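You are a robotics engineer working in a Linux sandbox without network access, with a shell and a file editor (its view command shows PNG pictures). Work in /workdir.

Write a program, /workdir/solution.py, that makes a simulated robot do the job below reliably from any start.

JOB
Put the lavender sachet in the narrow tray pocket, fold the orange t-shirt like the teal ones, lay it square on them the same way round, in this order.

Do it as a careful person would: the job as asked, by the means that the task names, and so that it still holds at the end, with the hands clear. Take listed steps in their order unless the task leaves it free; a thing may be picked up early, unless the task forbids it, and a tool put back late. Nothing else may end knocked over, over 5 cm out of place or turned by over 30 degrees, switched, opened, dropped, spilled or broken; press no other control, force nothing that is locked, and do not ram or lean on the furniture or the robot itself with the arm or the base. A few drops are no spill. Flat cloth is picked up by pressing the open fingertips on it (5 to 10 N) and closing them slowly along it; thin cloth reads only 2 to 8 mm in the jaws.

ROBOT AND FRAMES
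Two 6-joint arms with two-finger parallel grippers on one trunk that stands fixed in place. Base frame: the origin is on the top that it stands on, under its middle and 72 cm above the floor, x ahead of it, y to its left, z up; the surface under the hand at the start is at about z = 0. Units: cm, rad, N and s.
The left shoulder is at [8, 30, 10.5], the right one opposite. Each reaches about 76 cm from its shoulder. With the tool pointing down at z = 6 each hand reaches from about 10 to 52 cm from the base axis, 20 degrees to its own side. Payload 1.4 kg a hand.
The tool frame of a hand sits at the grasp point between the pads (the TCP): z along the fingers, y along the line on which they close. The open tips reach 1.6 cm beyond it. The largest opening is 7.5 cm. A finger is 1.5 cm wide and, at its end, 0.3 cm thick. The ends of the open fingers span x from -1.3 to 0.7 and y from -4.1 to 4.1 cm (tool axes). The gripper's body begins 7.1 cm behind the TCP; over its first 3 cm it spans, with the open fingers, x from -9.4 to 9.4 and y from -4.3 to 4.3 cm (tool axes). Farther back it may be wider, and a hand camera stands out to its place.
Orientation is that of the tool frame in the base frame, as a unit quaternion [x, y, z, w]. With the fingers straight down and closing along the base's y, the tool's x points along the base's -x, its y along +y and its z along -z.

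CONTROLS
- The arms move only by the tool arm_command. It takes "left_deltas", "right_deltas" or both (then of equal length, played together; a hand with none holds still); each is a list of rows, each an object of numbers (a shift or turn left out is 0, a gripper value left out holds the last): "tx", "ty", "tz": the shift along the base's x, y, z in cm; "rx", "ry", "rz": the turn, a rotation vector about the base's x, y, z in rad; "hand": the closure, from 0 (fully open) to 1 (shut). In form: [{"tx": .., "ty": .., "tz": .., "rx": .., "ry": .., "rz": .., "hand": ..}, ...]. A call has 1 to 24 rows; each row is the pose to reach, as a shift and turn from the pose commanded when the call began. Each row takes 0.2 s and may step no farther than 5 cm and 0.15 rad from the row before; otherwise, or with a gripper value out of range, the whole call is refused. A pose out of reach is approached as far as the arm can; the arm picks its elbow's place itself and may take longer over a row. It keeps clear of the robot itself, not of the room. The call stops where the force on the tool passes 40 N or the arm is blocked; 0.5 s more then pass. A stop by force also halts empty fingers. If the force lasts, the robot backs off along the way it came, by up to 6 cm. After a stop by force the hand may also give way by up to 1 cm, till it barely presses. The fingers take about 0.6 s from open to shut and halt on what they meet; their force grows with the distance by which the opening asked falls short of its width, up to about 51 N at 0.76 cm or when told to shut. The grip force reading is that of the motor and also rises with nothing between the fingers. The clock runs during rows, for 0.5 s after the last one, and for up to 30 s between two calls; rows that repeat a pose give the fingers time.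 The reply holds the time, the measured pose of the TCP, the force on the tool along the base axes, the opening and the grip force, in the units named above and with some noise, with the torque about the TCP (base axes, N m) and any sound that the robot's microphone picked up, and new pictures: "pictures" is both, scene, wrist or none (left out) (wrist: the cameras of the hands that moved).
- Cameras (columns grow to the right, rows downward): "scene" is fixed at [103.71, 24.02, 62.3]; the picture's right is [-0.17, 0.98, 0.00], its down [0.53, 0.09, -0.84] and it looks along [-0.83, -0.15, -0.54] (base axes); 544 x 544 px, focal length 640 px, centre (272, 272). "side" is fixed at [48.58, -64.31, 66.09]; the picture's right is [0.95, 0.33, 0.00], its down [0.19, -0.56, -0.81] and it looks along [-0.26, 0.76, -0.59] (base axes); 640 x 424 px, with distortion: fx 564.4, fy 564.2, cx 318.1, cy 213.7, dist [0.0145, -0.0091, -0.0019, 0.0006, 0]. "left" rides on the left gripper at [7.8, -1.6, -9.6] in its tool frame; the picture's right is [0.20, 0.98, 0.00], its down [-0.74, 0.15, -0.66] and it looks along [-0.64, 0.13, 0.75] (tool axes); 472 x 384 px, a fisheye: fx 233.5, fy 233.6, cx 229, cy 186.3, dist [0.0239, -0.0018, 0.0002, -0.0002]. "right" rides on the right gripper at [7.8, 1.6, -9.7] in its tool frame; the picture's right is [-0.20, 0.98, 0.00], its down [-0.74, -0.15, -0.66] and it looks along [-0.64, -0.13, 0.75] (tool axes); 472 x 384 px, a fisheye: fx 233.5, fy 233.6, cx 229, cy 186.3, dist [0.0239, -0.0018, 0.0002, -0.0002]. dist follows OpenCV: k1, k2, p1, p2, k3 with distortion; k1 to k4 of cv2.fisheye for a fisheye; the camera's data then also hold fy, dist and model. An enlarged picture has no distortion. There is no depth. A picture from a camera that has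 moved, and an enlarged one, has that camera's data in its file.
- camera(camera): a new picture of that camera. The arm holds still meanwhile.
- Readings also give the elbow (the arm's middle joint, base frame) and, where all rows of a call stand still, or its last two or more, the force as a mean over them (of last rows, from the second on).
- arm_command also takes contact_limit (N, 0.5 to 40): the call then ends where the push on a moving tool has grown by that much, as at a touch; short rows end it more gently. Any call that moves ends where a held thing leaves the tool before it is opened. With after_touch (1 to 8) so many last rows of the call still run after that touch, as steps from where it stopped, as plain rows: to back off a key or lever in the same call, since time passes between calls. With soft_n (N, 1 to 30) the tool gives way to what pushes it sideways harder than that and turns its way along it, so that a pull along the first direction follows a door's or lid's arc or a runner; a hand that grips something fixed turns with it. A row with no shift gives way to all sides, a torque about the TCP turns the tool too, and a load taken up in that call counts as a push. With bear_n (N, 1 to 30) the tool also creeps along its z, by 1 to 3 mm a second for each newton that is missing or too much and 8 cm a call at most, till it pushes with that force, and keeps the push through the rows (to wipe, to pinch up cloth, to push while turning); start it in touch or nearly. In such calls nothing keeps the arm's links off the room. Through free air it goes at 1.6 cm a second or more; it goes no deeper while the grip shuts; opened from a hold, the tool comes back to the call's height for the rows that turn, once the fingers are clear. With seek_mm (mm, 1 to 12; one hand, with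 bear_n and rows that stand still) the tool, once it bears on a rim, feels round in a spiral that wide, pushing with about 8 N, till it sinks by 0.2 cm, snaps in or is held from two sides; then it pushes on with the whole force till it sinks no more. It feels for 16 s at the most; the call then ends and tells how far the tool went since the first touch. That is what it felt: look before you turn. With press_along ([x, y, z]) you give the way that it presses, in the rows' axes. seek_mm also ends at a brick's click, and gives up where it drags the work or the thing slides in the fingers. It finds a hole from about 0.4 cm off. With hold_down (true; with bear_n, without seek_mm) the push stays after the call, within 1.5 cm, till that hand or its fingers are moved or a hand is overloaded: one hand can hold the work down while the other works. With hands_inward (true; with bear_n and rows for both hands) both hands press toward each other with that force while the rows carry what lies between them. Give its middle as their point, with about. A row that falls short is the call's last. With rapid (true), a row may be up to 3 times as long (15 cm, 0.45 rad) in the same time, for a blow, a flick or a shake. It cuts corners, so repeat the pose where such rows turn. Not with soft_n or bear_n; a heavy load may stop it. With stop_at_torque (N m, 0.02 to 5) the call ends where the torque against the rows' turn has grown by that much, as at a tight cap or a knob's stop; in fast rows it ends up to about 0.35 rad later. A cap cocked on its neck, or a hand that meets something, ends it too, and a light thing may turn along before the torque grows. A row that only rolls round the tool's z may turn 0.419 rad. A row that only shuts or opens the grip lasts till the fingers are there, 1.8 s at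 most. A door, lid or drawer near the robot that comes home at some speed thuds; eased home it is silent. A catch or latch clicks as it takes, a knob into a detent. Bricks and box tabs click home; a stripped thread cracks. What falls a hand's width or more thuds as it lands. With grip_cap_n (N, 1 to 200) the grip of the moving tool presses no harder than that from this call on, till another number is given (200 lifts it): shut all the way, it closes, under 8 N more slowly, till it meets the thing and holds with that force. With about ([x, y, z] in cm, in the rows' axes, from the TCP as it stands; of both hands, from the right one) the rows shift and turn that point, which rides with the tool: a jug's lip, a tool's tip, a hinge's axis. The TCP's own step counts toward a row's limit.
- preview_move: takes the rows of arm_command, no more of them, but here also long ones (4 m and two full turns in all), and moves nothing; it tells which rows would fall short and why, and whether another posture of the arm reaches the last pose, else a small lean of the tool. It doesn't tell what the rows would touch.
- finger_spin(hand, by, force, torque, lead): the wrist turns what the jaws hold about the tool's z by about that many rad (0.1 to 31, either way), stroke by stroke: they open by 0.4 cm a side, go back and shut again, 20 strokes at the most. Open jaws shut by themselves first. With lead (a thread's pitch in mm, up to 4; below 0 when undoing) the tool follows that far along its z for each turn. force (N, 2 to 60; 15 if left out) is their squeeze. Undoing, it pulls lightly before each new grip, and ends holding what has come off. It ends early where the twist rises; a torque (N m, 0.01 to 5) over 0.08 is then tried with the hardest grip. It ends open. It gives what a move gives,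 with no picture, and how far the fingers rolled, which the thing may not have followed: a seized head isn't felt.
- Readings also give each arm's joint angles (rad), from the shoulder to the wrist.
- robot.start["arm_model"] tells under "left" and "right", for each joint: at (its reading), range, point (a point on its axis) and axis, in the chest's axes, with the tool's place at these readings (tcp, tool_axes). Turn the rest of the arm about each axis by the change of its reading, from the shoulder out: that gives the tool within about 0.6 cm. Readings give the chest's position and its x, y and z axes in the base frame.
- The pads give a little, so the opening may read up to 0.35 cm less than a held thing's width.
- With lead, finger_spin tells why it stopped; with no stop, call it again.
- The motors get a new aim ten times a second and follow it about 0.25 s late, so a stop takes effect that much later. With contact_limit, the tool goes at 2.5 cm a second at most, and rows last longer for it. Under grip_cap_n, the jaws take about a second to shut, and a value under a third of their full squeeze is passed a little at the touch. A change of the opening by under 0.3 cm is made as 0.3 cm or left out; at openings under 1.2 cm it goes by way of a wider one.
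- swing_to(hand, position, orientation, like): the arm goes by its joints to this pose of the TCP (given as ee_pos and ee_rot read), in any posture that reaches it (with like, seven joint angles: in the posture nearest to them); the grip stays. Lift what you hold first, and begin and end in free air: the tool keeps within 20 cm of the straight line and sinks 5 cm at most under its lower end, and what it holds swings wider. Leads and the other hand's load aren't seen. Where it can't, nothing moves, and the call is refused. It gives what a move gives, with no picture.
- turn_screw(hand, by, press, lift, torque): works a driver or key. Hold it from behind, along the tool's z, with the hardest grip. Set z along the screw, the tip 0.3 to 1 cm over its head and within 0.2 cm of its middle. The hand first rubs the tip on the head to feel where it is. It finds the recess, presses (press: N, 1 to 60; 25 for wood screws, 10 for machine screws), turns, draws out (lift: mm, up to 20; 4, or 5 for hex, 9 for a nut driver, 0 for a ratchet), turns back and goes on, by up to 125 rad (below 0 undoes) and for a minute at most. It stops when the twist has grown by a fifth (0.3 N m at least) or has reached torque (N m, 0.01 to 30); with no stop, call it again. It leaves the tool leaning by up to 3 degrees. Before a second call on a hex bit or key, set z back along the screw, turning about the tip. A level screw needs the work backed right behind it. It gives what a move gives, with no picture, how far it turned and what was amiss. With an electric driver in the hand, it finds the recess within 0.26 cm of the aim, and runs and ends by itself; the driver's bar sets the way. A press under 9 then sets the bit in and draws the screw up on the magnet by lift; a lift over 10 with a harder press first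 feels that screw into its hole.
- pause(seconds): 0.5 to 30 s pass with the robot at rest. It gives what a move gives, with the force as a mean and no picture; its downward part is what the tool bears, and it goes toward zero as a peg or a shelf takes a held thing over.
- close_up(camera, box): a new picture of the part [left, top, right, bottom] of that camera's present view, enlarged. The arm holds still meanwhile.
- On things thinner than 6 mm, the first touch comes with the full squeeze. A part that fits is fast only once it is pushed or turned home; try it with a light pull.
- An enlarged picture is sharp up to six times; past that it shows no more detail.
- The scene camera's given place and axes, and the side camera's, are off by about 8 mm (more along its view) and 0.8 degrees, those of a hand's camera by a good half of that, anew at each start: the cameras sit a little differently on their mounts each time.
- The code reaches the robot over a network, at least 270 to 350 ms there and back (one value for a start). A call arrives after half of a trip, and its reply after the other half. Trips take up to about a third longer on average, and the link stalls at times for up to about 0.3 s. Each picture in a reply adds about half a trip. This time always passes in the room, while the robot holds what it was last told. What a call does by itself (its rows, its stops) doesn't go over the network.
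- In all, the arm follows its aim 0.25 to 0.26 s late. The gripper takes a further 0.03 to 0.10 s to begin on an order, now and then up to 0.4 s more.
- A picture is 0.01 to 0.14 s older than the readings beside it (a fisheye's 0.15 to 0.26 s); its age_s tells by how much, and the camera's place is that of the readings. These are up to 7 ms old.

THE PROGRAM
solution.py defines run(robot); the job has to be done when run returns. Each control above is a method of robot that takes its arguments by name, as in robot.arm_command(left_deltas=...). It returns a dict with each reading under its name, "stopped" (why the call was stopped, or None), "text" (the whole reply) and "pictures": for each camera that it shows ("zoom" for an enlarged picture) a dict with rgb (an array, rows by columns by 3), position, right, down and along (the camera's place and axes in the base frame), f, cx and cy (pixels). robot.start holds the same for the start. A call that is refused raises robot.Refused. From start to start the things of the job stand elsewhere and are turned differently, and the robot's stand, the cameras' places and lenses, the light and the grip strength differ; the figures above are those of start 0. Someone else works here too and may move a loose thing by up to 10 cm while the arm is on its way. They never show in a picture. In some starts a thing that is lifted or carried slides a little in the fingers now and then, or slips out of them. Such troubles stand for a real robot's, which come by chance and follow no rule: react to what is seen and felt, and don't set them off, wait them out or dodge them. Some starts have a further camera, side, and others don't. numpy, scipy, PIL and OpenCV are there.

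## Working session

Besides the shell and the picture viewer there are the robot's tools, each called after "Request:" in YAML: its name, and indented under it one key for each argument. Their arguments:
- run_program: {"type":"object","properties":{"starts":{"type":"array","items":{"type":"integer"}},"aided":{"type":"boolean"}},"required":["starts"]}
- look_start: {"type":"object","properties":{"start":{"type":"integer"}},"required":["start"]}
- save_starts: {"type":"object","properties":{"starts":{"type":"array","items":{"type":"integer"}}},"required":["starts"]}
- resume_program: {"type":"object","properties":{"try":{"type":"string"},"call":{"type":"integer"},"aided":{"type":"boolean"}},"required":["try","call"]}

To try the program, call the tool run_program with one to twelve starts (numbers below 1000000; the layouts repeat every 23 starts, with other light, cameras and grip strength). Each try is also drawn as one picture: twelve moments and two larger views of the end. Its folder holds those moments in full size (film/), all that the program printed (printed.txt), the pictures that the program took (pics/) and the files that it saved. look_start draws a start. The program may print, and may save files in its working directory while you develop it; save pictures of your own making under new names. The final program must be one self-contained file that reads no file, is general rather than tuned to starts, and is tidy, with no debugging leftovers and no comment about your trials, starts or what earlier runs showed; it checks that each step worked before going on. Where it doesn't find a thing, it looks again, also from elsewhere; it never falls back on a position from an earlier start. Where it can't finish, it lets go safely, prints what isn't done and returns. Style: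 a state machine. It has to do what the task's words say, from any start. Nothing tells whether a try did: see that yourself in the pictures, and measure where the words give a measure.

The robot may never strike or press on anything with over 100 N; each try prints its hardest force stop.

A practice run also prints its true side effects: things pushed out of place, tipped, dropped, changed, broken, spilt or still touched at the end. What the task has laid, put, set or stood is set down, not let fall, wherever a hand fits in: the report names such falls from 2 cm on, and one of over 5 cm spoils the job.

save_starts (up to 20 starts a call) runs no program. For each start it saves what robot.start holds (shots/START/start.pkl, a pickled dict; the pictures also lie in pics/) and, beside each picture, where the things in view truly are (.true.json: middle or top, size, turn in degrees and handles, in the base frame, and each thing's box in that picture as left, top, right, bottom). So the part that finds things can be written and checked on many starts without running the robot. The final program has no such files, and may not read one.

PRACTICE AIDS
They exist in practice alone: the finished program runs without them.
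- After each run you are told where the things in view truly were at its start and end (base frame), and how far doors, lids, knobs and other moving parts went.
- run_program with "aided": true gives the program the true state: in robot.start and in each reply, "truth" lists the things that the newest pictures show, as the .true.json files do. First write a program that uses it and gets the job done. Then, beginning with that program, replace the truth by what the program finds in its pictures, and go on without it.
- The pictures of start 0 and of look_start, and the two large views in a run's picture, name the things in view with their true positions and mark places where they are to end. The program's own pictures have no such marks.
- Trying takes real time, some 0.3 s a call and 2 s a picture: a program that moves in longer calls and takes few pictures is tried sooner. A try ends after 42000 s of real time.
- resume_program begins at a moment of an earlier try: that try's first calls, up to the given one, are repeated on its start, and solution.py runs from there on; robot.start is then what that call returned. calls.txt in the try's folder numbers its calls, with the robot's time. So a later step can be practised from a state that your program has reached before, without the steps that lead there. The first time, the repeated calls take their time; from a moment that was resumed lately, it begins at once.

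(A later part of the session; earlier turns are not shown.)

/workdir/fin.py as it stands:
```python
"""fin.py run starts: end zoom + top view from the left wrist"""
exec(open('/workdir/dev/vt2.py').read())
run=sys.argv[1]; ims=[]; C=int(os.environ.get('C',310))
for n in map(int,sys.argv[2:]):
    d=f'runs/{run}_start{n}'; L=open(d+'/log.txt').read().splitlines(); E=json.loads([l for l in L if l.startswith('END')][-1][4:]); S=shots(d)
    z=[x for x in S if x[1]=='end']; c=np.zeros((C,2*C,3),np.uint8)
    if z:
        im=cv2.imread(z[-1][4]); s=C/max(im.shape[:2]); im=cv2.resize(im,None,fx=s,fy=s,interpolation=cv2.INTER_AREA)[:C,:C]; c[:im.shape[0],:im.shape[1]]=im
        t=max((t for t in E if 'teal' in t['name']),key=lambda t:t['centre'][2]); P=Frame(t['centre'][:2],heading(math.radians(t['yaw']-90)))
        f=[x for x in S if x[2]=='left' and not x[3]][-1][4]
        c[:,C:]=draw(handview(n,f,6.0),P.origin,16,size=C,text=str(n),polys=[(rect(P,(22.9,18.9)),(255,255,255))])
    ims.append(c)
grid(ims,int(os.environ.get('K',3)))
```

```bash
cd /workdir && cp -r src src_028 && ls runs | tail -5 && cat dev/v028.py && wc -l src/*.py
```

```text
027_start19
027_start2
027_start21
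027_start5
027_start7

ORDER = [7, 2, 21, 114, 9, 19, 5, 0, 15, 16, 18, 1]
def variants(job, n):
    v = ORDER.index(n) if n in ORDER else n
    job.ARC = (4.5, 7.0)[v % 2]
    job.REDO = v >= 8 or (n not in ORDER and os.environ.get('REDO'))
    log('VARIANT arc', job.ARC, 'redo', job.REDO)

def around(job, far): return [at(job.shirt.point(s, t), z) for s in (-6, far) for t in (-11, 11) for z in (0, 12)]
_move = Arms.move
def move(self, *steps, **k):
    job = DEV.get('job')
    _move(self, *steps, **k)
    if DEV.get('state') in ('fold_in_half', 'unfold') and len(steps) == 8:
        log('  LAND', *(f'{h[0]} {r1(self.aim[h][0])} {att(self.aim[h][1])}' for h in HANDS))
Arms.move = move

_check_fold = Job.check_fold
def check_fold(self):
    state = _check_fold(self)
    if state == self.stack:
        DEV['tag'] = 'top'; self.arms.move({'left': To(at(self.shirt.point(9), 15), tool(angle(self.shirt.along) - 1.3), WIDE_OPEN)}, look=True); DEV['tag'] = None
        if self.REDO: self.REDO = False; self.ARC = 11.5 - self.ARC; return self.unfold
    return state
Job.check_fold = check_fold

_check_stack = Job.check_stack
def check_stack(self):
    _check_stack(self)
    box = [at(self.pile.point(s, t), z) for s in (-26, 5) for t in (-13, 13) for z in (0, 8)]
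    film(self, 'end', box, self.eyes.fixed); self.arms.move({'left': To(at(self.pile.point(-10), 15), tool(angle(self.pile.along) - 1.3), WIDE_OPEN)}, look=True)
    t, s, t0 = true('teal'), true('orange'), DEV['teal0']; f = Frame(t['centre'][:2], heading(math.radians(t['yaw'] - 90))); q = np.array(s['corners'] + [s['neck']])[:, :2]
    log('RESULT end', 's', r1(f.s(q)), 't', r1(f.t(q)), 'top', s['top_z'], 'teal', r1(np.array(t['centre']) - t0['centre'])[:2], round(t['yaw'] - t0['yaw']))
Job.check_stack = check_stack
DEV['retrace'] = ('check_stack', 'check_fold')
LIMIT = 360
  272 src/a_kin.py
  104 src/b_arms.py
  319 src/c_see.py
  652 src/d_job.py
 1347 total
```

Request:
run_program:
  starts: [7,2,21,114,9,19,5,0,15,16,18,1]
  aided: true

```text
start 7: the program ran to its end; ended at 243 s after 89 calls; force stops 0; side effects: none; picture: runs/028_start7/film.png
truly, at the start (base frame, cm): lavender sachet middle [48.4, 1.8, 1.1], turned 126.0 degrees; narrow tray pocket top [47.5, 20.7, 0.6], turned 89.0 degrees; orange t-shirt middle [31.1, -24.9, 3.2], its own corners (two of the hem, then the upper outer ends) [[38.8, -22.9, 0.1], [31.8, -25.1, 0.1], [24.3, -16.2, 0.1], [38.0, -31.3, 0.1]], the middle of its top edge [22.4, -24.3, 0.5], 20% lying open; folded teal t-shirt middle [31.2, 20.8, 3.7], turned 89.0 degrees; laundry tray middle [34.3, 20.9, 1.2], turned 89.0 degrees; folded teal t-shirt middle [30.9, 21.3, 1.6], turned 88.0 degrees
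truly, at the end (base frame, cm): lavender sachet middle [47.1, 18.7, 1.7], turned 87.0 degrees; narrow tray pocket top [47.5, 20.7, 0.6], turned 89.0 degrees; orange t-shirt middle [32.7, 20.0, 6.6], its own corners (two of the hem, then the upper outer ends) [[22.1, 15.8, 5.6], [22.5, 24.5, 5.7], [37.2, 26.0, 6.1], [34.2, 15.8, 6.3]], the middle of its top edge [23.3, 18.7, 6.4], 24% lying open; folded teal t-shirt middle [31.1, 20.8, 3.7], turned 89.0 degrees; folded teal t-shirt middle [30.9, 21.3, 1.6], turned 88.0 degrees; laundry tray middle [34.2, 20.9, 1.2], turned 89.0 degrees
Done.

start 2: the program ran to its end; ended at 230 s after 88 calls; force stops 0; side effects: none; picture: runs/028_start2/film.png
truly, at the start (base frame, cm): lavender sachet middle [51.3, 0.7, 1.1], turned 85.0 degrees; narrow tray pocket top [47.5, 21.4, 0.6], turned 92.0 degrees; orange t-shirt middle [36.3, -31.3, 3.2], its own corners (two of the hem, then the upper outer ends) [[44.1, -29.8, 0.1], [37.0, -31.5, 0.1], [30.1, -22.1, 0.1], [42.8, -38.2, 0.1]], the middle of its top edge [27.7, -30.1, 0.5], 20% lying open; folded teal t-shirt middle [31.2, 20.6, 3.7], turned 92.0 degrees; laundry tray middle [34.3, 20.9, 1.2], turned 92.0 degrees; folded teal t-shirt middle [30.7, 20.9, 1.6], turned 91.0 degrees
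truly, at the end (base frame, cm): lavender sachet middle [47.3, 21.7, 1.7], turned 88.0 degrees; narrow tray pocket top [47.5, 21.4, 0.6], turned 92.0 degrees; orange t-shirt middle [31.9, 20.6, 6.5], its own corners (two of the hem, then the upper outer ends) [[21.6, 15.2, 5.5], [24.7, 25.3, 6.8], [33.2, 24.8, 7.7], [36.4, 17.5, 5.6]], the middle of its top edge [21.2, 20.0, 5.0], 26% lying open; folded teal t-shirt middle [31.2, 20.6, 3.7], turned 92.0 degrees; folded teal t-shirt middle [30.7, 20.9, 1.6], turned 91.0 degrees; laundry tray middle [34.3, 20.9, 1.2], turned 92.0 degrees
Done.

start 21: the program ran to its end; ended at 251 s after 93 calls; force stops 0; side effects: none; picture: runs/028_start21/film.png
truly, at the start (base frame, cm): lavender sachet middle [48.2, -0.9, 1.1], turned 100.0 degrees; narrow tray pocket top [47.3, 19.0, 0.6], turned 90.0 degrees; orange t-shirt middle [29.0, -26.8, 3.2], its own corners (two of the hem, then the upper outer ends) [[36.7, -25.0, 0.1], [29.7, -27.0, 0.1], [22.4, -17.9, 0.1], [35.7, -33.4, 0.1]], the middle of its top edge [20.3, -25.9, 0.5], 21% lying open; folded teal t-shirt middle [30.9, 18.8, 3.7], turned 90.0 degrees; laundry tray middle [34.0, 19.0, 1.2], turned 90.0 degrees; folded teal t-shirt middle [30.6, 19.2, 1.6], turned 89.0 degrees
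truly, at the end (base frame, cm): lavender sachet middle [46.6, 18.2, 1.7], turned 91.0 degrees; narrow tray pocket top [47.1, 19.0, 0.6], turned 90.0 degrees; orange t-shirt middle [32.4, 18.2, 6.6], its own corners (two of the hem, then the upper outer ends) [[23.1, 13.7, 5.5], [24.5, 21.2, 5.8], [31.4, 18.4, 6.4], [35.4, 15.2, 5.9]], the middle of its top edge [21.8, 17.3, 5.1], 25% lying open; folded teal t-shirt middle [30.7, 18.8, 3.7], turned 90.0 degrees; folded teal t-shirt middle [30.5, 19.2, 1.6], turned 89.0 degrees; laundry tray middle [33.8, 19.0, 1.2], turned 90.0 degrees
Done.

start 114: the program ran to its end; ended at 217 s after 86 calls; force stops 0; side effects: none; picture: runs/028_start114/film.png
truly, at the start (base frame, cm): lavender sachet middle [50.1, 0.7, 1.1], turned 96.0 degrees; narrow tray pocket top [45.2, 21.8, 0.6], turned 95.0 degrees; orange t-shirt middle [37.5, -30.7, 3.2], its own corners (two of the hem, then the upper outer ends) [[45.4, -30.0, 0.1], [38.2, -31.1, 0.1], [32.2, -21.1, 0.1], [43.3, -38.2, 0.1]], the middle of its top edge [29.1, -28.8, 0.5], 21% lying open; laundry tray middle [32.0, 20.7, 1.2], turned 95.0 degrees; folded teal t-shirt middle [28.9, 20.2, 3.7], turned 95.0 degrees; folded teal t-shirt middle [28.4, 20.2, 1.6], turned 94.0 degrees
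truly, at the end (base frame, cm): lavender sachet middle [45.3, 22.6, 1.7], turned 91.0 degrees; narrow tray pocket top [45.3, 21.8, 0.6], turned 95.0 degrees; orange t-shirt middle [30.8, 20.3, 6.5], its own corners (two of the hem, then the upper outer ends) [[22.5, 17.3, 5.6], [21.6, 22.6, 6.0], [31.3, 24.3, 7.0], [35.6, 17.7, 5.2]], the middle of its top edge [19.6, 18.9, 4.9], 25% lying open; folded teal t-shirt middle [28.9, 20.2, 3.7], turned 95.0 degrees; folded teal t-shirt middle [28.5, 20.2, 1.6], turned 94.0 degrees; laundry tray middle [32.0, 20.7, 1.2], turned 95.0 degrees
Done.

start 9: the program ran to its end; ended at 236 s after 96 calls; force stops 0; side effects: none; picture: runs/028_start9/film.png
truly, at the start (base frame, cm): lavender sachet middle [50.7, 0.3, 1.1], turned 107.0 degrees; narrow tray pocket top [47.2, 19.0, 0.6], turned 90.0 degrees; orange t-shirt middle [28.9, -26.2, 3.2], its own corners (two of the hem, then the upper outer ends) [[36.6, -27.9, 0.1], [29.4, -26.7, 0.1], [26.8, -15.4, 0.1], [32.1, -35.1, 0.1]], the middle of its top edge [21.4, -21.8, 0.5], 21% lying open; folded teal t-shirt middle [30.9, 18.8, 3.7], turned 90.0 degrees; laundry tray middle [34.0, 19.0, 1.2], turned 90.0 degrees; folded teal t-shirt middle [30.6, 19.2, 1.6], turned 89.0 degrees
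truly, at the end (base frame, cm): lavender sachet middle [46.7, 19.8, 1.7], turned 89.0 degrees; narrow tray pocket top [47.0, 20.0, 0.6], turned 91.0 degrees; orange t-shirt middle [34.2, 19.7, 6.2], its own corners (two of the hem, then the upper outer ends) [[26.2, 16.8, 5.6], [26.4, 22.6, 6.0], [33.7, 22.1, 5.4], [36.9, 17.0, 6.2]], the middle of its top edge [23.0, 20.2, 4.9], 26% lying open; folded teal t-shirt middle [30.6, 19.3, 3.7], turned 92.0 degrees; folded teal t-shirt middle [30.2, 19.6, 1.6], turned 91.0 degrees; laundry tray middle [33.7, 19.7, 1.2], turned 91.0 degrees
fold_in_half: stopped in row 4 (right hand): the arm was blocked (arm near the robot's body); the commanded pose is now the measured one
Done.

start 19: the program ran to its end; ended at 235 s after 87 calls; force stops 0; side effects: none; picture: runs/028_start19/film.png
truly, at the start (base frame, cm): lavender sachet middle [52.1, 20.6, 1.1], turned 96.0 degrees; narrow tray pocket top [47.1, 41.6, 0.6], turned 92.0 degrees; orange t-shirt middle [38.6, -5.7, 3.2], its own corners (two of the hem, then the upper outer ends) [[46.0, -2.8, 0.1], [39.4, -5.8, 0.1], [30.8, 2.1, 0.1], [46.2, -11.3, 0.1]], the middle of its top edge [29.9, -6.2, 0.5], 20% lying open; folded teal t-shirt middle [30.7, 40.7, 3.7], turned 93.0 degrees; laundry tray middle [33.8, 41.1, 1.2], turned 92.0 degrees; folded teal t-shirt middle [30.2, 40.9, 1.6], turned 92.0 degrees
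truly, at the end (base frame, cm): lavender sachet middle [47.0, 40.7, 1.7], turned 93.0 degrees; narrow tray pocket top [47.1, 41.6, 0.6], turned 92.0 degrees; orange t-shirt middle [32.8, 40.3, 6.5], its own corners (two of the hem, then the upper outer ends) [[24.0, 36.3, 5.1], [24.2, 43.2, 5.3], [34.7, 47.3, 6.2], [34.1, 36.7, 6.5]], the middle of its top edge [22.5, 39.6, 5.0], 26% lying open; folded teal t-shirt middle [30.6, 40.5, 3.7], turned 93.0 degrees; folded teal t-shirt middle [30.2, 40.9, 1.6], turned 92.0 degrees; laundry tray middle [33.8, 41.1, 1.2], turned 92.0 degrees
Done.

start 5: the program ran to its end; ended at 239 s after 86 calls; force stops 0; side effects: none; picture: runs/028_start5/film.png
truly, at the start (base frame, cm): lavender sachet middle [53.4, 8.0, 1.1], turned 92.0 degrees; narrow tray pocket top [49.7, 25.5, 0.6], turned 87.0 degrees; orange t-shirt middle [36.6, -24.0, 3.2], its own corners (two of the hem, then the upper outer ends) [[44.5, -24.0, 0.1], [37.2, -24.4, 0.1], [32.1, -13.9, 0.1], [41.7, -32.0, 0.1]], the middle of its top edge [28.3, -21.3, 0.5], 21% lying open; folded teal t-shirt middle [33.4, 26.1, 3.7], turned 88.0 degrees; laundry tray middle [36.5, 26.2, 1.2], turned 87.0 degrees; folded teal t-shirt middle [33.2, 26.7, 1.6], turned 87.0 degrees
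truly, at the end (base frame, cm): lavender sachet middle [49.7, 25.6, 1.7], turned 85.0 degrees; narrow tray pocket top [49.7, 25.5, 0.6], turned 87.0 degrees; orange t-shirt middle [35.5, 25.3, 6.5], its own corners (two of the hem, then the upper outer ends) [[25.6, 20.3, 4.9], [28.8, 30.2, 5.3], [38.7, 26.1, 5.2], [38.6, 21.3, 5.7]], the middle of its top edge [25.8, 25.3, 5.5], 23% lying open; folded teal t-shirt middle [33.4, 26.1, 3.7], turned 88.0 degrees; folded teal t-shirt middle [33.2, 26.7, 1.6], turned 87.0 degrees; laundry tray middle [36.5, 26.2, 1.2], turned 87.0 degrees
Done.

start 0: the program ran to its end; ended at 246 s after 92 calls; force stops 0; side effects: none; picture: runs/028_start0/film.png
truly, at the start (base frame, cm): lavender sachet middle [51.0, 12.0, 1.1], turned 100.0 degrees; narrow tray pocket top [47.3, 30.2, 0.6], turned 91.0 degrees; orange t-shirt middle [28.8, -18.3, 3.2], its own corners (two of the hem, then the upper outer ends) [[36.7, -18.8, 0.1], [29.4, -18.7, 0.1], [25.1, -7.9, 0.1], [33.3, -26.6, 0.1]], the middle of its top edge [20.7, -15.1, 0.5], 21% lying open; folded teal t-shirt middle [30.9, 29.8, 3.7], turned 91.0 degrees; laundry tray middle [34.1, 30.0, 1.2], turned 91.0 degrees; folded teal t-shirt middle [30.6, 30.1, 1.6], turned 90.0 degrees
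truly, at the end (base frame, cm): lavender sachet middle [47.0, 30.2, 1.7], turned 90.0 degrees; narrow tray pocket top [47.3, 30.2, 0.6], turned 91.0 degrees; orange t-shirt middle [32.2, 30.1, 6.3], its own corners (two of the hem, then the upper outer ends) [[23.0, 26.2, 6.4], [25.1, 31.2, 6.4], [33.0, 39.1, 4.1], [34.4, 27.1, 6.6]], the middle of its top edge [20.6, 29.0, 4.9], 28% lying open; folded teal t-shirt middle [30.9, 29.8, 3.7], turned 91.0 degrees; folded teal t-shirt middle [30.6, 30.1, 1.6], turned 90.0 degrees; laundry tray middle [34.1, 30.0, 1.2], turned 91.0 degrees
Done.

start 15: the program ran to its end; ended at 319 s after 118 calls; force stops 0; side effects: none; picture: runs/028_start15/film.png
truly, at the start (base frame, cm): lavender sachet middle [45.1, 24.4, 1.1], turned 85.0 degrees; narrow tray pocket top [42.0, 44.9, 0.6], turned 89.0 degrees; orange t-shirt middle [35.1, -3.1, 3.2], its own corners (two of the hem, then the upper outer ends) [[42.8, -1.0, 0.1], [35.8, -3.3, 0.1], [28.3, 5.6, 0.1], [42.0, -9.5, 0.1]], the middle of its top edge [26.4, -2.5, 0.5], 21% lying open; laundry tray middle [28.8, 45.1, 1.2], turned 89.0 degrees; folded teal t-shirt middle [25.6, 44.9, 3.7], turned 90.0 degrees; folded teal t-shirt middle [25.4, 45.4, 1.6], turned 89.0 degrees
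truly, at the end (base frame, cm): lavender sachet middle [41.5, 44.1, 1.7], turned -92.0 degrees; narrow tray pocket top [42.0, 44.9, 0.6], turned 89.0 degrees; orange t-shirt middle [27.7, 49.4, 6.5], its own corners (two of the hem, then the upper outer ends) [[18.7, 42.4, 4.9], [21.0, 52.8, 5.2], [28.5, 57.1, 7.3], [30.8, 41.9, 7.4]], the middle of its top edge [18.1, 49.4, 4.9], 24% lying open; folded teal t-shirt middle [25.6, 44.9, 3.7], turned 90.0 degrees; folded teal t-shirt middle [25.4, 45.4, 1.6], turned 89.0 degrees; laundry tray middle [28.8, 45.1, 1.2], turned 89.0 degrees
Not done: lay it on the pile

start 16: the program ran to its end; ended at 306 s after 108 calls; force stops 0; side effects: none; picture: runs/028_start16/film.png
truly, at the start (base frame, cm): lavender sachet middle [53.4, 6.6, 1.1], turned 94.0 degrees; narrow tray pocket top [52.3, 24.0, 0.6], turned 90.0 degrees; orange t-shirt middle [32.4, -23.5, 3.2], its own corners (two of the hem, then the upper outer ends) [[39.7, -20.4, 0.1], [33.2, -23.6, 0.1], [24.5, -15.8, 0.1], [40.2, -28.9, 0.1]], the middle of its top edge [23.8, -24.1, 0.5], 21% lying open; folded teal t-shirt middle [35.9, 23.8, 3.7], turned 90.0 degrees; folded teal t-shirt middle [35.6, 24.2, 1.6], turned 89.0 degrees; laundry tray middle [39.0, 24.0, 1.2], turned 90.0 degrees
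truly, at the end (base frame, cm): lavender sachet middle [52.4, 22.8, 1.7], turned 92.0 degrees; narrow tray pocket top [52.3, 24.0, 0.6], turned 90.0 degrees; orange t-shirt middle [38.8, 22.5, 7.1], its own corners (two of the hem, then the upper outer ends) [[30.9, 16.0, 4.9], [36.6, 22.3, 4.9], [40.1, 23.2, 8.4], [41.1, 22.1, 8.0]], the middle of its top edge [31.0, 24.8, 4.9], 19% lying open; folded teal t-shirt middle [35.9, 23.8, 3.7], turned 91.0 degrees; folded teal t-shirt middle [35.7, 24.2, 1.6], turned 90.0 degrees; laundry tray middle [39.1, 24.0, 1.2], turned 90.0 degrees
Not done: lay it on the pile

start 18: the program ran to its end; ended at 255 s after 96 calls; force stops 0; side effects: none; picture: runs/028_start18/film.png
truly, at the start (base frame, cm): lavender sachet middle [45.3, 6.3, 1.1], turned 111.0 degrees; narrow tray pocket top [42.7, 26.2, 0.6], turned 94.0 degrees; orange t-shirt middle [27.0, -21.6, 3.2], its own corners (two of the hem, then the upper outer ends) [[34.8, -20.1, 0.1], [27.7, -21.8, 0.1], [20.9, -12.4, 0.1], [33.4, -28.5, 0.1]], the middle of its top edge [18.4, -20.3, 0.5], 21% lying open; laundry tray middle [29.5, 25.4, 1.2], turned 94.0 degrees; folded teal t-shirt middle [26.4, 25.0, 3.7], turned 94.0 degrees; folded teal t-shirt middle [25.9, 25.1, 1.6], turned 93.0 degrees
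truly, at the end (base frame, cm): lavender sachet middle [42.6, 26.3, 1.7], turned 94.0 degrees; narrow tray pocket top [42.7, 26.2, 0.6], turned 94.0 degrees; orange t-shirt middle [28.1, 25.5, 6.4], its own corners (two of the hem, then the upper outer ends) [[18.2, 19.3, 5.7], [19.1, 25.7, 5.7], [31.5, 30.2, 6.3], [30.3, 23.5, 5.2]], the middle of its top edge [17.0, 24.8, 5.1], 25% lying open; folded teal t-shirt middle [26.3, 25.0, 3.7], turned 94.0 degrees; folded teal t-shirt middle [25.9, 25.1, 1.6], turned 93.0 degrees; laundry tray middle [29.5, 25.4, 1.2], turned 94.0 degrees
unfold: the left hand cannot reach [ 5.6 -3.5 -1.3]
Done.

start 1: the program ran to its end; ended at 336 s after 130 calls; force stops 1, the hardest at 45 N; side effects: none; picture: runs/028_start1/film.png
truly, at the start (base frame, cm): lavender sachet middle [50.2, 17.1, 1.1], turned 96.0 degrees; narrow tray pocket top [44.6, 34.4, 0.6], turned 84.0 degrees; orange t-shirt middle [34.2, -14.9, 3.2], its own corners (two of the hem, then the upper outer ends) [[42.0, -13.5, 0.1], [34.9, -15.1, 0.1], [28.2, -5.6, 0.1], [40.5, -21.9, 0.1]], the middle of its top edge [25.6, -13.6, 0.5], 21% lying open; laundry tray middle [31.4, 35.8, 1.2], turned 84.0 degrees; folded teal t-shirt middle [28.3, 35.9, 3.7], turned 84.0 degrees; folded teal t-shirt middle [28.2, 36.8, 1.6], turned 83.0 degrees; bulb guard middle [35.7, -28.3, -32.5], turned 90.0 degrees
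truly, at the end (base frame, cm): lavender sachet middle [44.0, 33.8, 1.7], turned 85.0 degrees; narrow tray pocket top [44.6, 34.4, 0.6], turned 84.0 degrees; orange t-shirt middle [20.8, 1.3, 1.6], its own corners (two of the hem, then the upper outer ends) [[13.6, -1.8, 2.1], [13.6, 1.5, 1.9], [21.5, 9.1, 1.1], [22.2, -0.5, 2.1]], the middle of its top edge [8.0, 0.0, 0.2], 27% lying open; folded teal t-shirt middle [28.3, 35.9, 3.7], turned 84.0 degrees; folded teal t-shirt middle [28.1, 36.8, 1.6], turned 83.0 degrees; laundry tray middle [31.4, 35.8, 1.2], turned 84.0 degrees
unfold: stopped in row 10 (left hand): the force on the tool passed its limit at 45 N (the readings are from after the stop); the commanded pose is now the measured one
stack: the fingers missed some layers of the folded shirt
stack: the fingers missed some layers of the folded shirt
stack: the fingers missed some layers of the folded shirt
stack: the fingers missed some layers of the folded shirt
Not done: lay it on the pile
```

```bash
cd /workdir && python pk2.py 028 7 2 21 114 9 19 5 0 15 16 18 1; C=250 python fin.py 028 7 2 21 114 9 19 5 0 15 16 18 1
```

```text
  7 table neck -3.5 far 15.2 hem-4.2 n2f 18.7 w 17.8/17.6 top3.9 yaw -2 ax  3 | seen -5.1 16.6 pile -0.4 hands 3.5>-1.9(cmd-2.2) t0.4 yaw-2>-5 FOLD[1] | end neck -7.8 far 10.1 n2f 17.8 ctr  1.1 t -2.2 -0.9 w 17.5/18.2 yaw -3 ax  4 top9.4
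  2 table neck -3.1 far 15.6 hem-0.9 n2f 18.8 w 21.7/18.0 top4.4 yaw -4 ax -0 | seen -3.9 18.7 pile -0.2 hands 4.4>-2.5(cmd-2.9) t-0.4 yaw2>-2 FOLD[2] | end neck-10.0 far  8.3 n2f 18.3 ctr -1.0 t -0.3 -0.1 w 20.1/16.8 yaw -2 ax  0 top9.5
 21 table neck -3.0 far 16.6 hem-1.5 n2f 19.6 w 19.6/17.1 top4.5 yaw  2 ax  5 | seen -3.7 17.4 pile  0.3 hands 4.7>-1.1(cmd-1.6) t-0.3 yaw0>-2 FOLD[4] | end neck -8.9 far  9.6 n2f 18.5 ctr  0.2 t -1.5 -0.1 w 19.1/16.0 yaw  2 ax  4 top9.6
114 table neck -2.9 far 18.2 hem 0.3 n2f 21.1 w 18.8/14.7 top3.9 yaw  2 ax  3 | seen -3.2 19.2 pile  0.3 hands 4.8>-2.0(cmd-2.4) t-0.2 yaw-4>-3 FOLD[3] | end neck -9.4 far 10.6 n2f 20.0 ctr  0.5 t -0.5 -0.2 w 18.8/13.6 yaw  0 ax  1 top9.3
  9 table neck -3.3 far 16.5 hem 0.1 n2f 19.8 w 19.3/15.6 top5.2 yaw -4 ax  0 | seen -7.8 15.9 pile -0.6 hands 3.3>-0.7(cmd-1.2) t0.2 yaw-2>-2 FOLD[1] | end neck -7.6 far 12.2 n2f 19.7 ctr  2.2 t  1.2  0.2 w 18.7/16.2 yaw -2 ax -3 top8.9
 19 table neck -2.2 far 16.6 hem-1.1 n2f 18.8 w 18.4/19.1 top4.1 yaw -1 ax  1 | seen -4.2 17.5 pile -0.2 hands 3.9>-2.2(cmd-2.7) t-0.3 yaw-0>-3 FOLD[-4] | end neck -8.1 far 10.1 n2f 18.2 ctr  0.9 t -0.5 -0.3 w 18.3/16.9 yaw  0 ax  1 top9.5
  5 table neck -2.7 far 15.0 hem-3.1 n2f 17.8 w 18.9/17.5 top4.9 yaw -1 ax  1 | seen -4.4 17.0 pile -0.2 hands 3.8>-1.6(cmd-2.1) t-0.1 yaw-0>-3 FOLD[3] | end neck -7.6 far  9.9 n2f 17.5 ctr  1.1 t -1.1 -0.5 w 19.4/17.4 yaw  1 ax  2 top9.4
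  0 table neck -3.5 far 16.6 hem 0.2 n2f 20.2 w 19.6/14.7 top4.7 yaw  2 ax  1 | seen -4.4 19.3 pile -0.5 hands 3.7>-3.4(cmd-3.8) t0.1 yaw-0>-2 FOLD[3] | end neck-10.3 far  9.4 n2f 19.7 ctr -0.6 t -0.6  0.0 w 19.6/17.0 yaw  0 ax  2 top9.6
 15 table neck -3.5 far 11.6 hem-3.8 n2f 15.1 w 18.9/19.3 top6.5 yaw  5 ax -3 | seen -4.3 13.3 pile  0.6 hands 3.9>0.9(cmd0.8) t-0.2 yaw-1>-9 FOLD[0] | end neck -7.5 far  8.3 n2f 15.8 ctr  0.3 t  4.5  4.4 w 19.1/18.4 yaw  2 ax -0 top9.7
 16 table neck -1.8 far 11.2 hem-1.2 n2f 12.9 w 18.7/19.4 top5.4 yaw 10 ax -9 | seen -4.3 12.0 pile -0.3 hands 4.2>0.6(cmd0.3) t-0.7 yaw0>-5 FOLD[7] | end neck -4.9 far  8.1 n2f 13.0 ctr  1.5 t  1.1 -1.3 w 17.6/15.5 yaw  9 ax-11 top10.0
 18 table neck -3.3 far 16.9 hem-1.5 n2f 20.1 w 18.6/18.0 top4.9 yaw -1 ax -3 | seen -4.7 17.8 pile -0.3 hands 3.7>-2.6(cmd-2.9) t-0.2 yaw4>-1 FOLD[0] | end neck -9.3 far 10.4 n2f 19.7 ctr  0.4 t  0.4 -0.1 w 18.4/14.1 yaw  0 ax -2 top9.3
```

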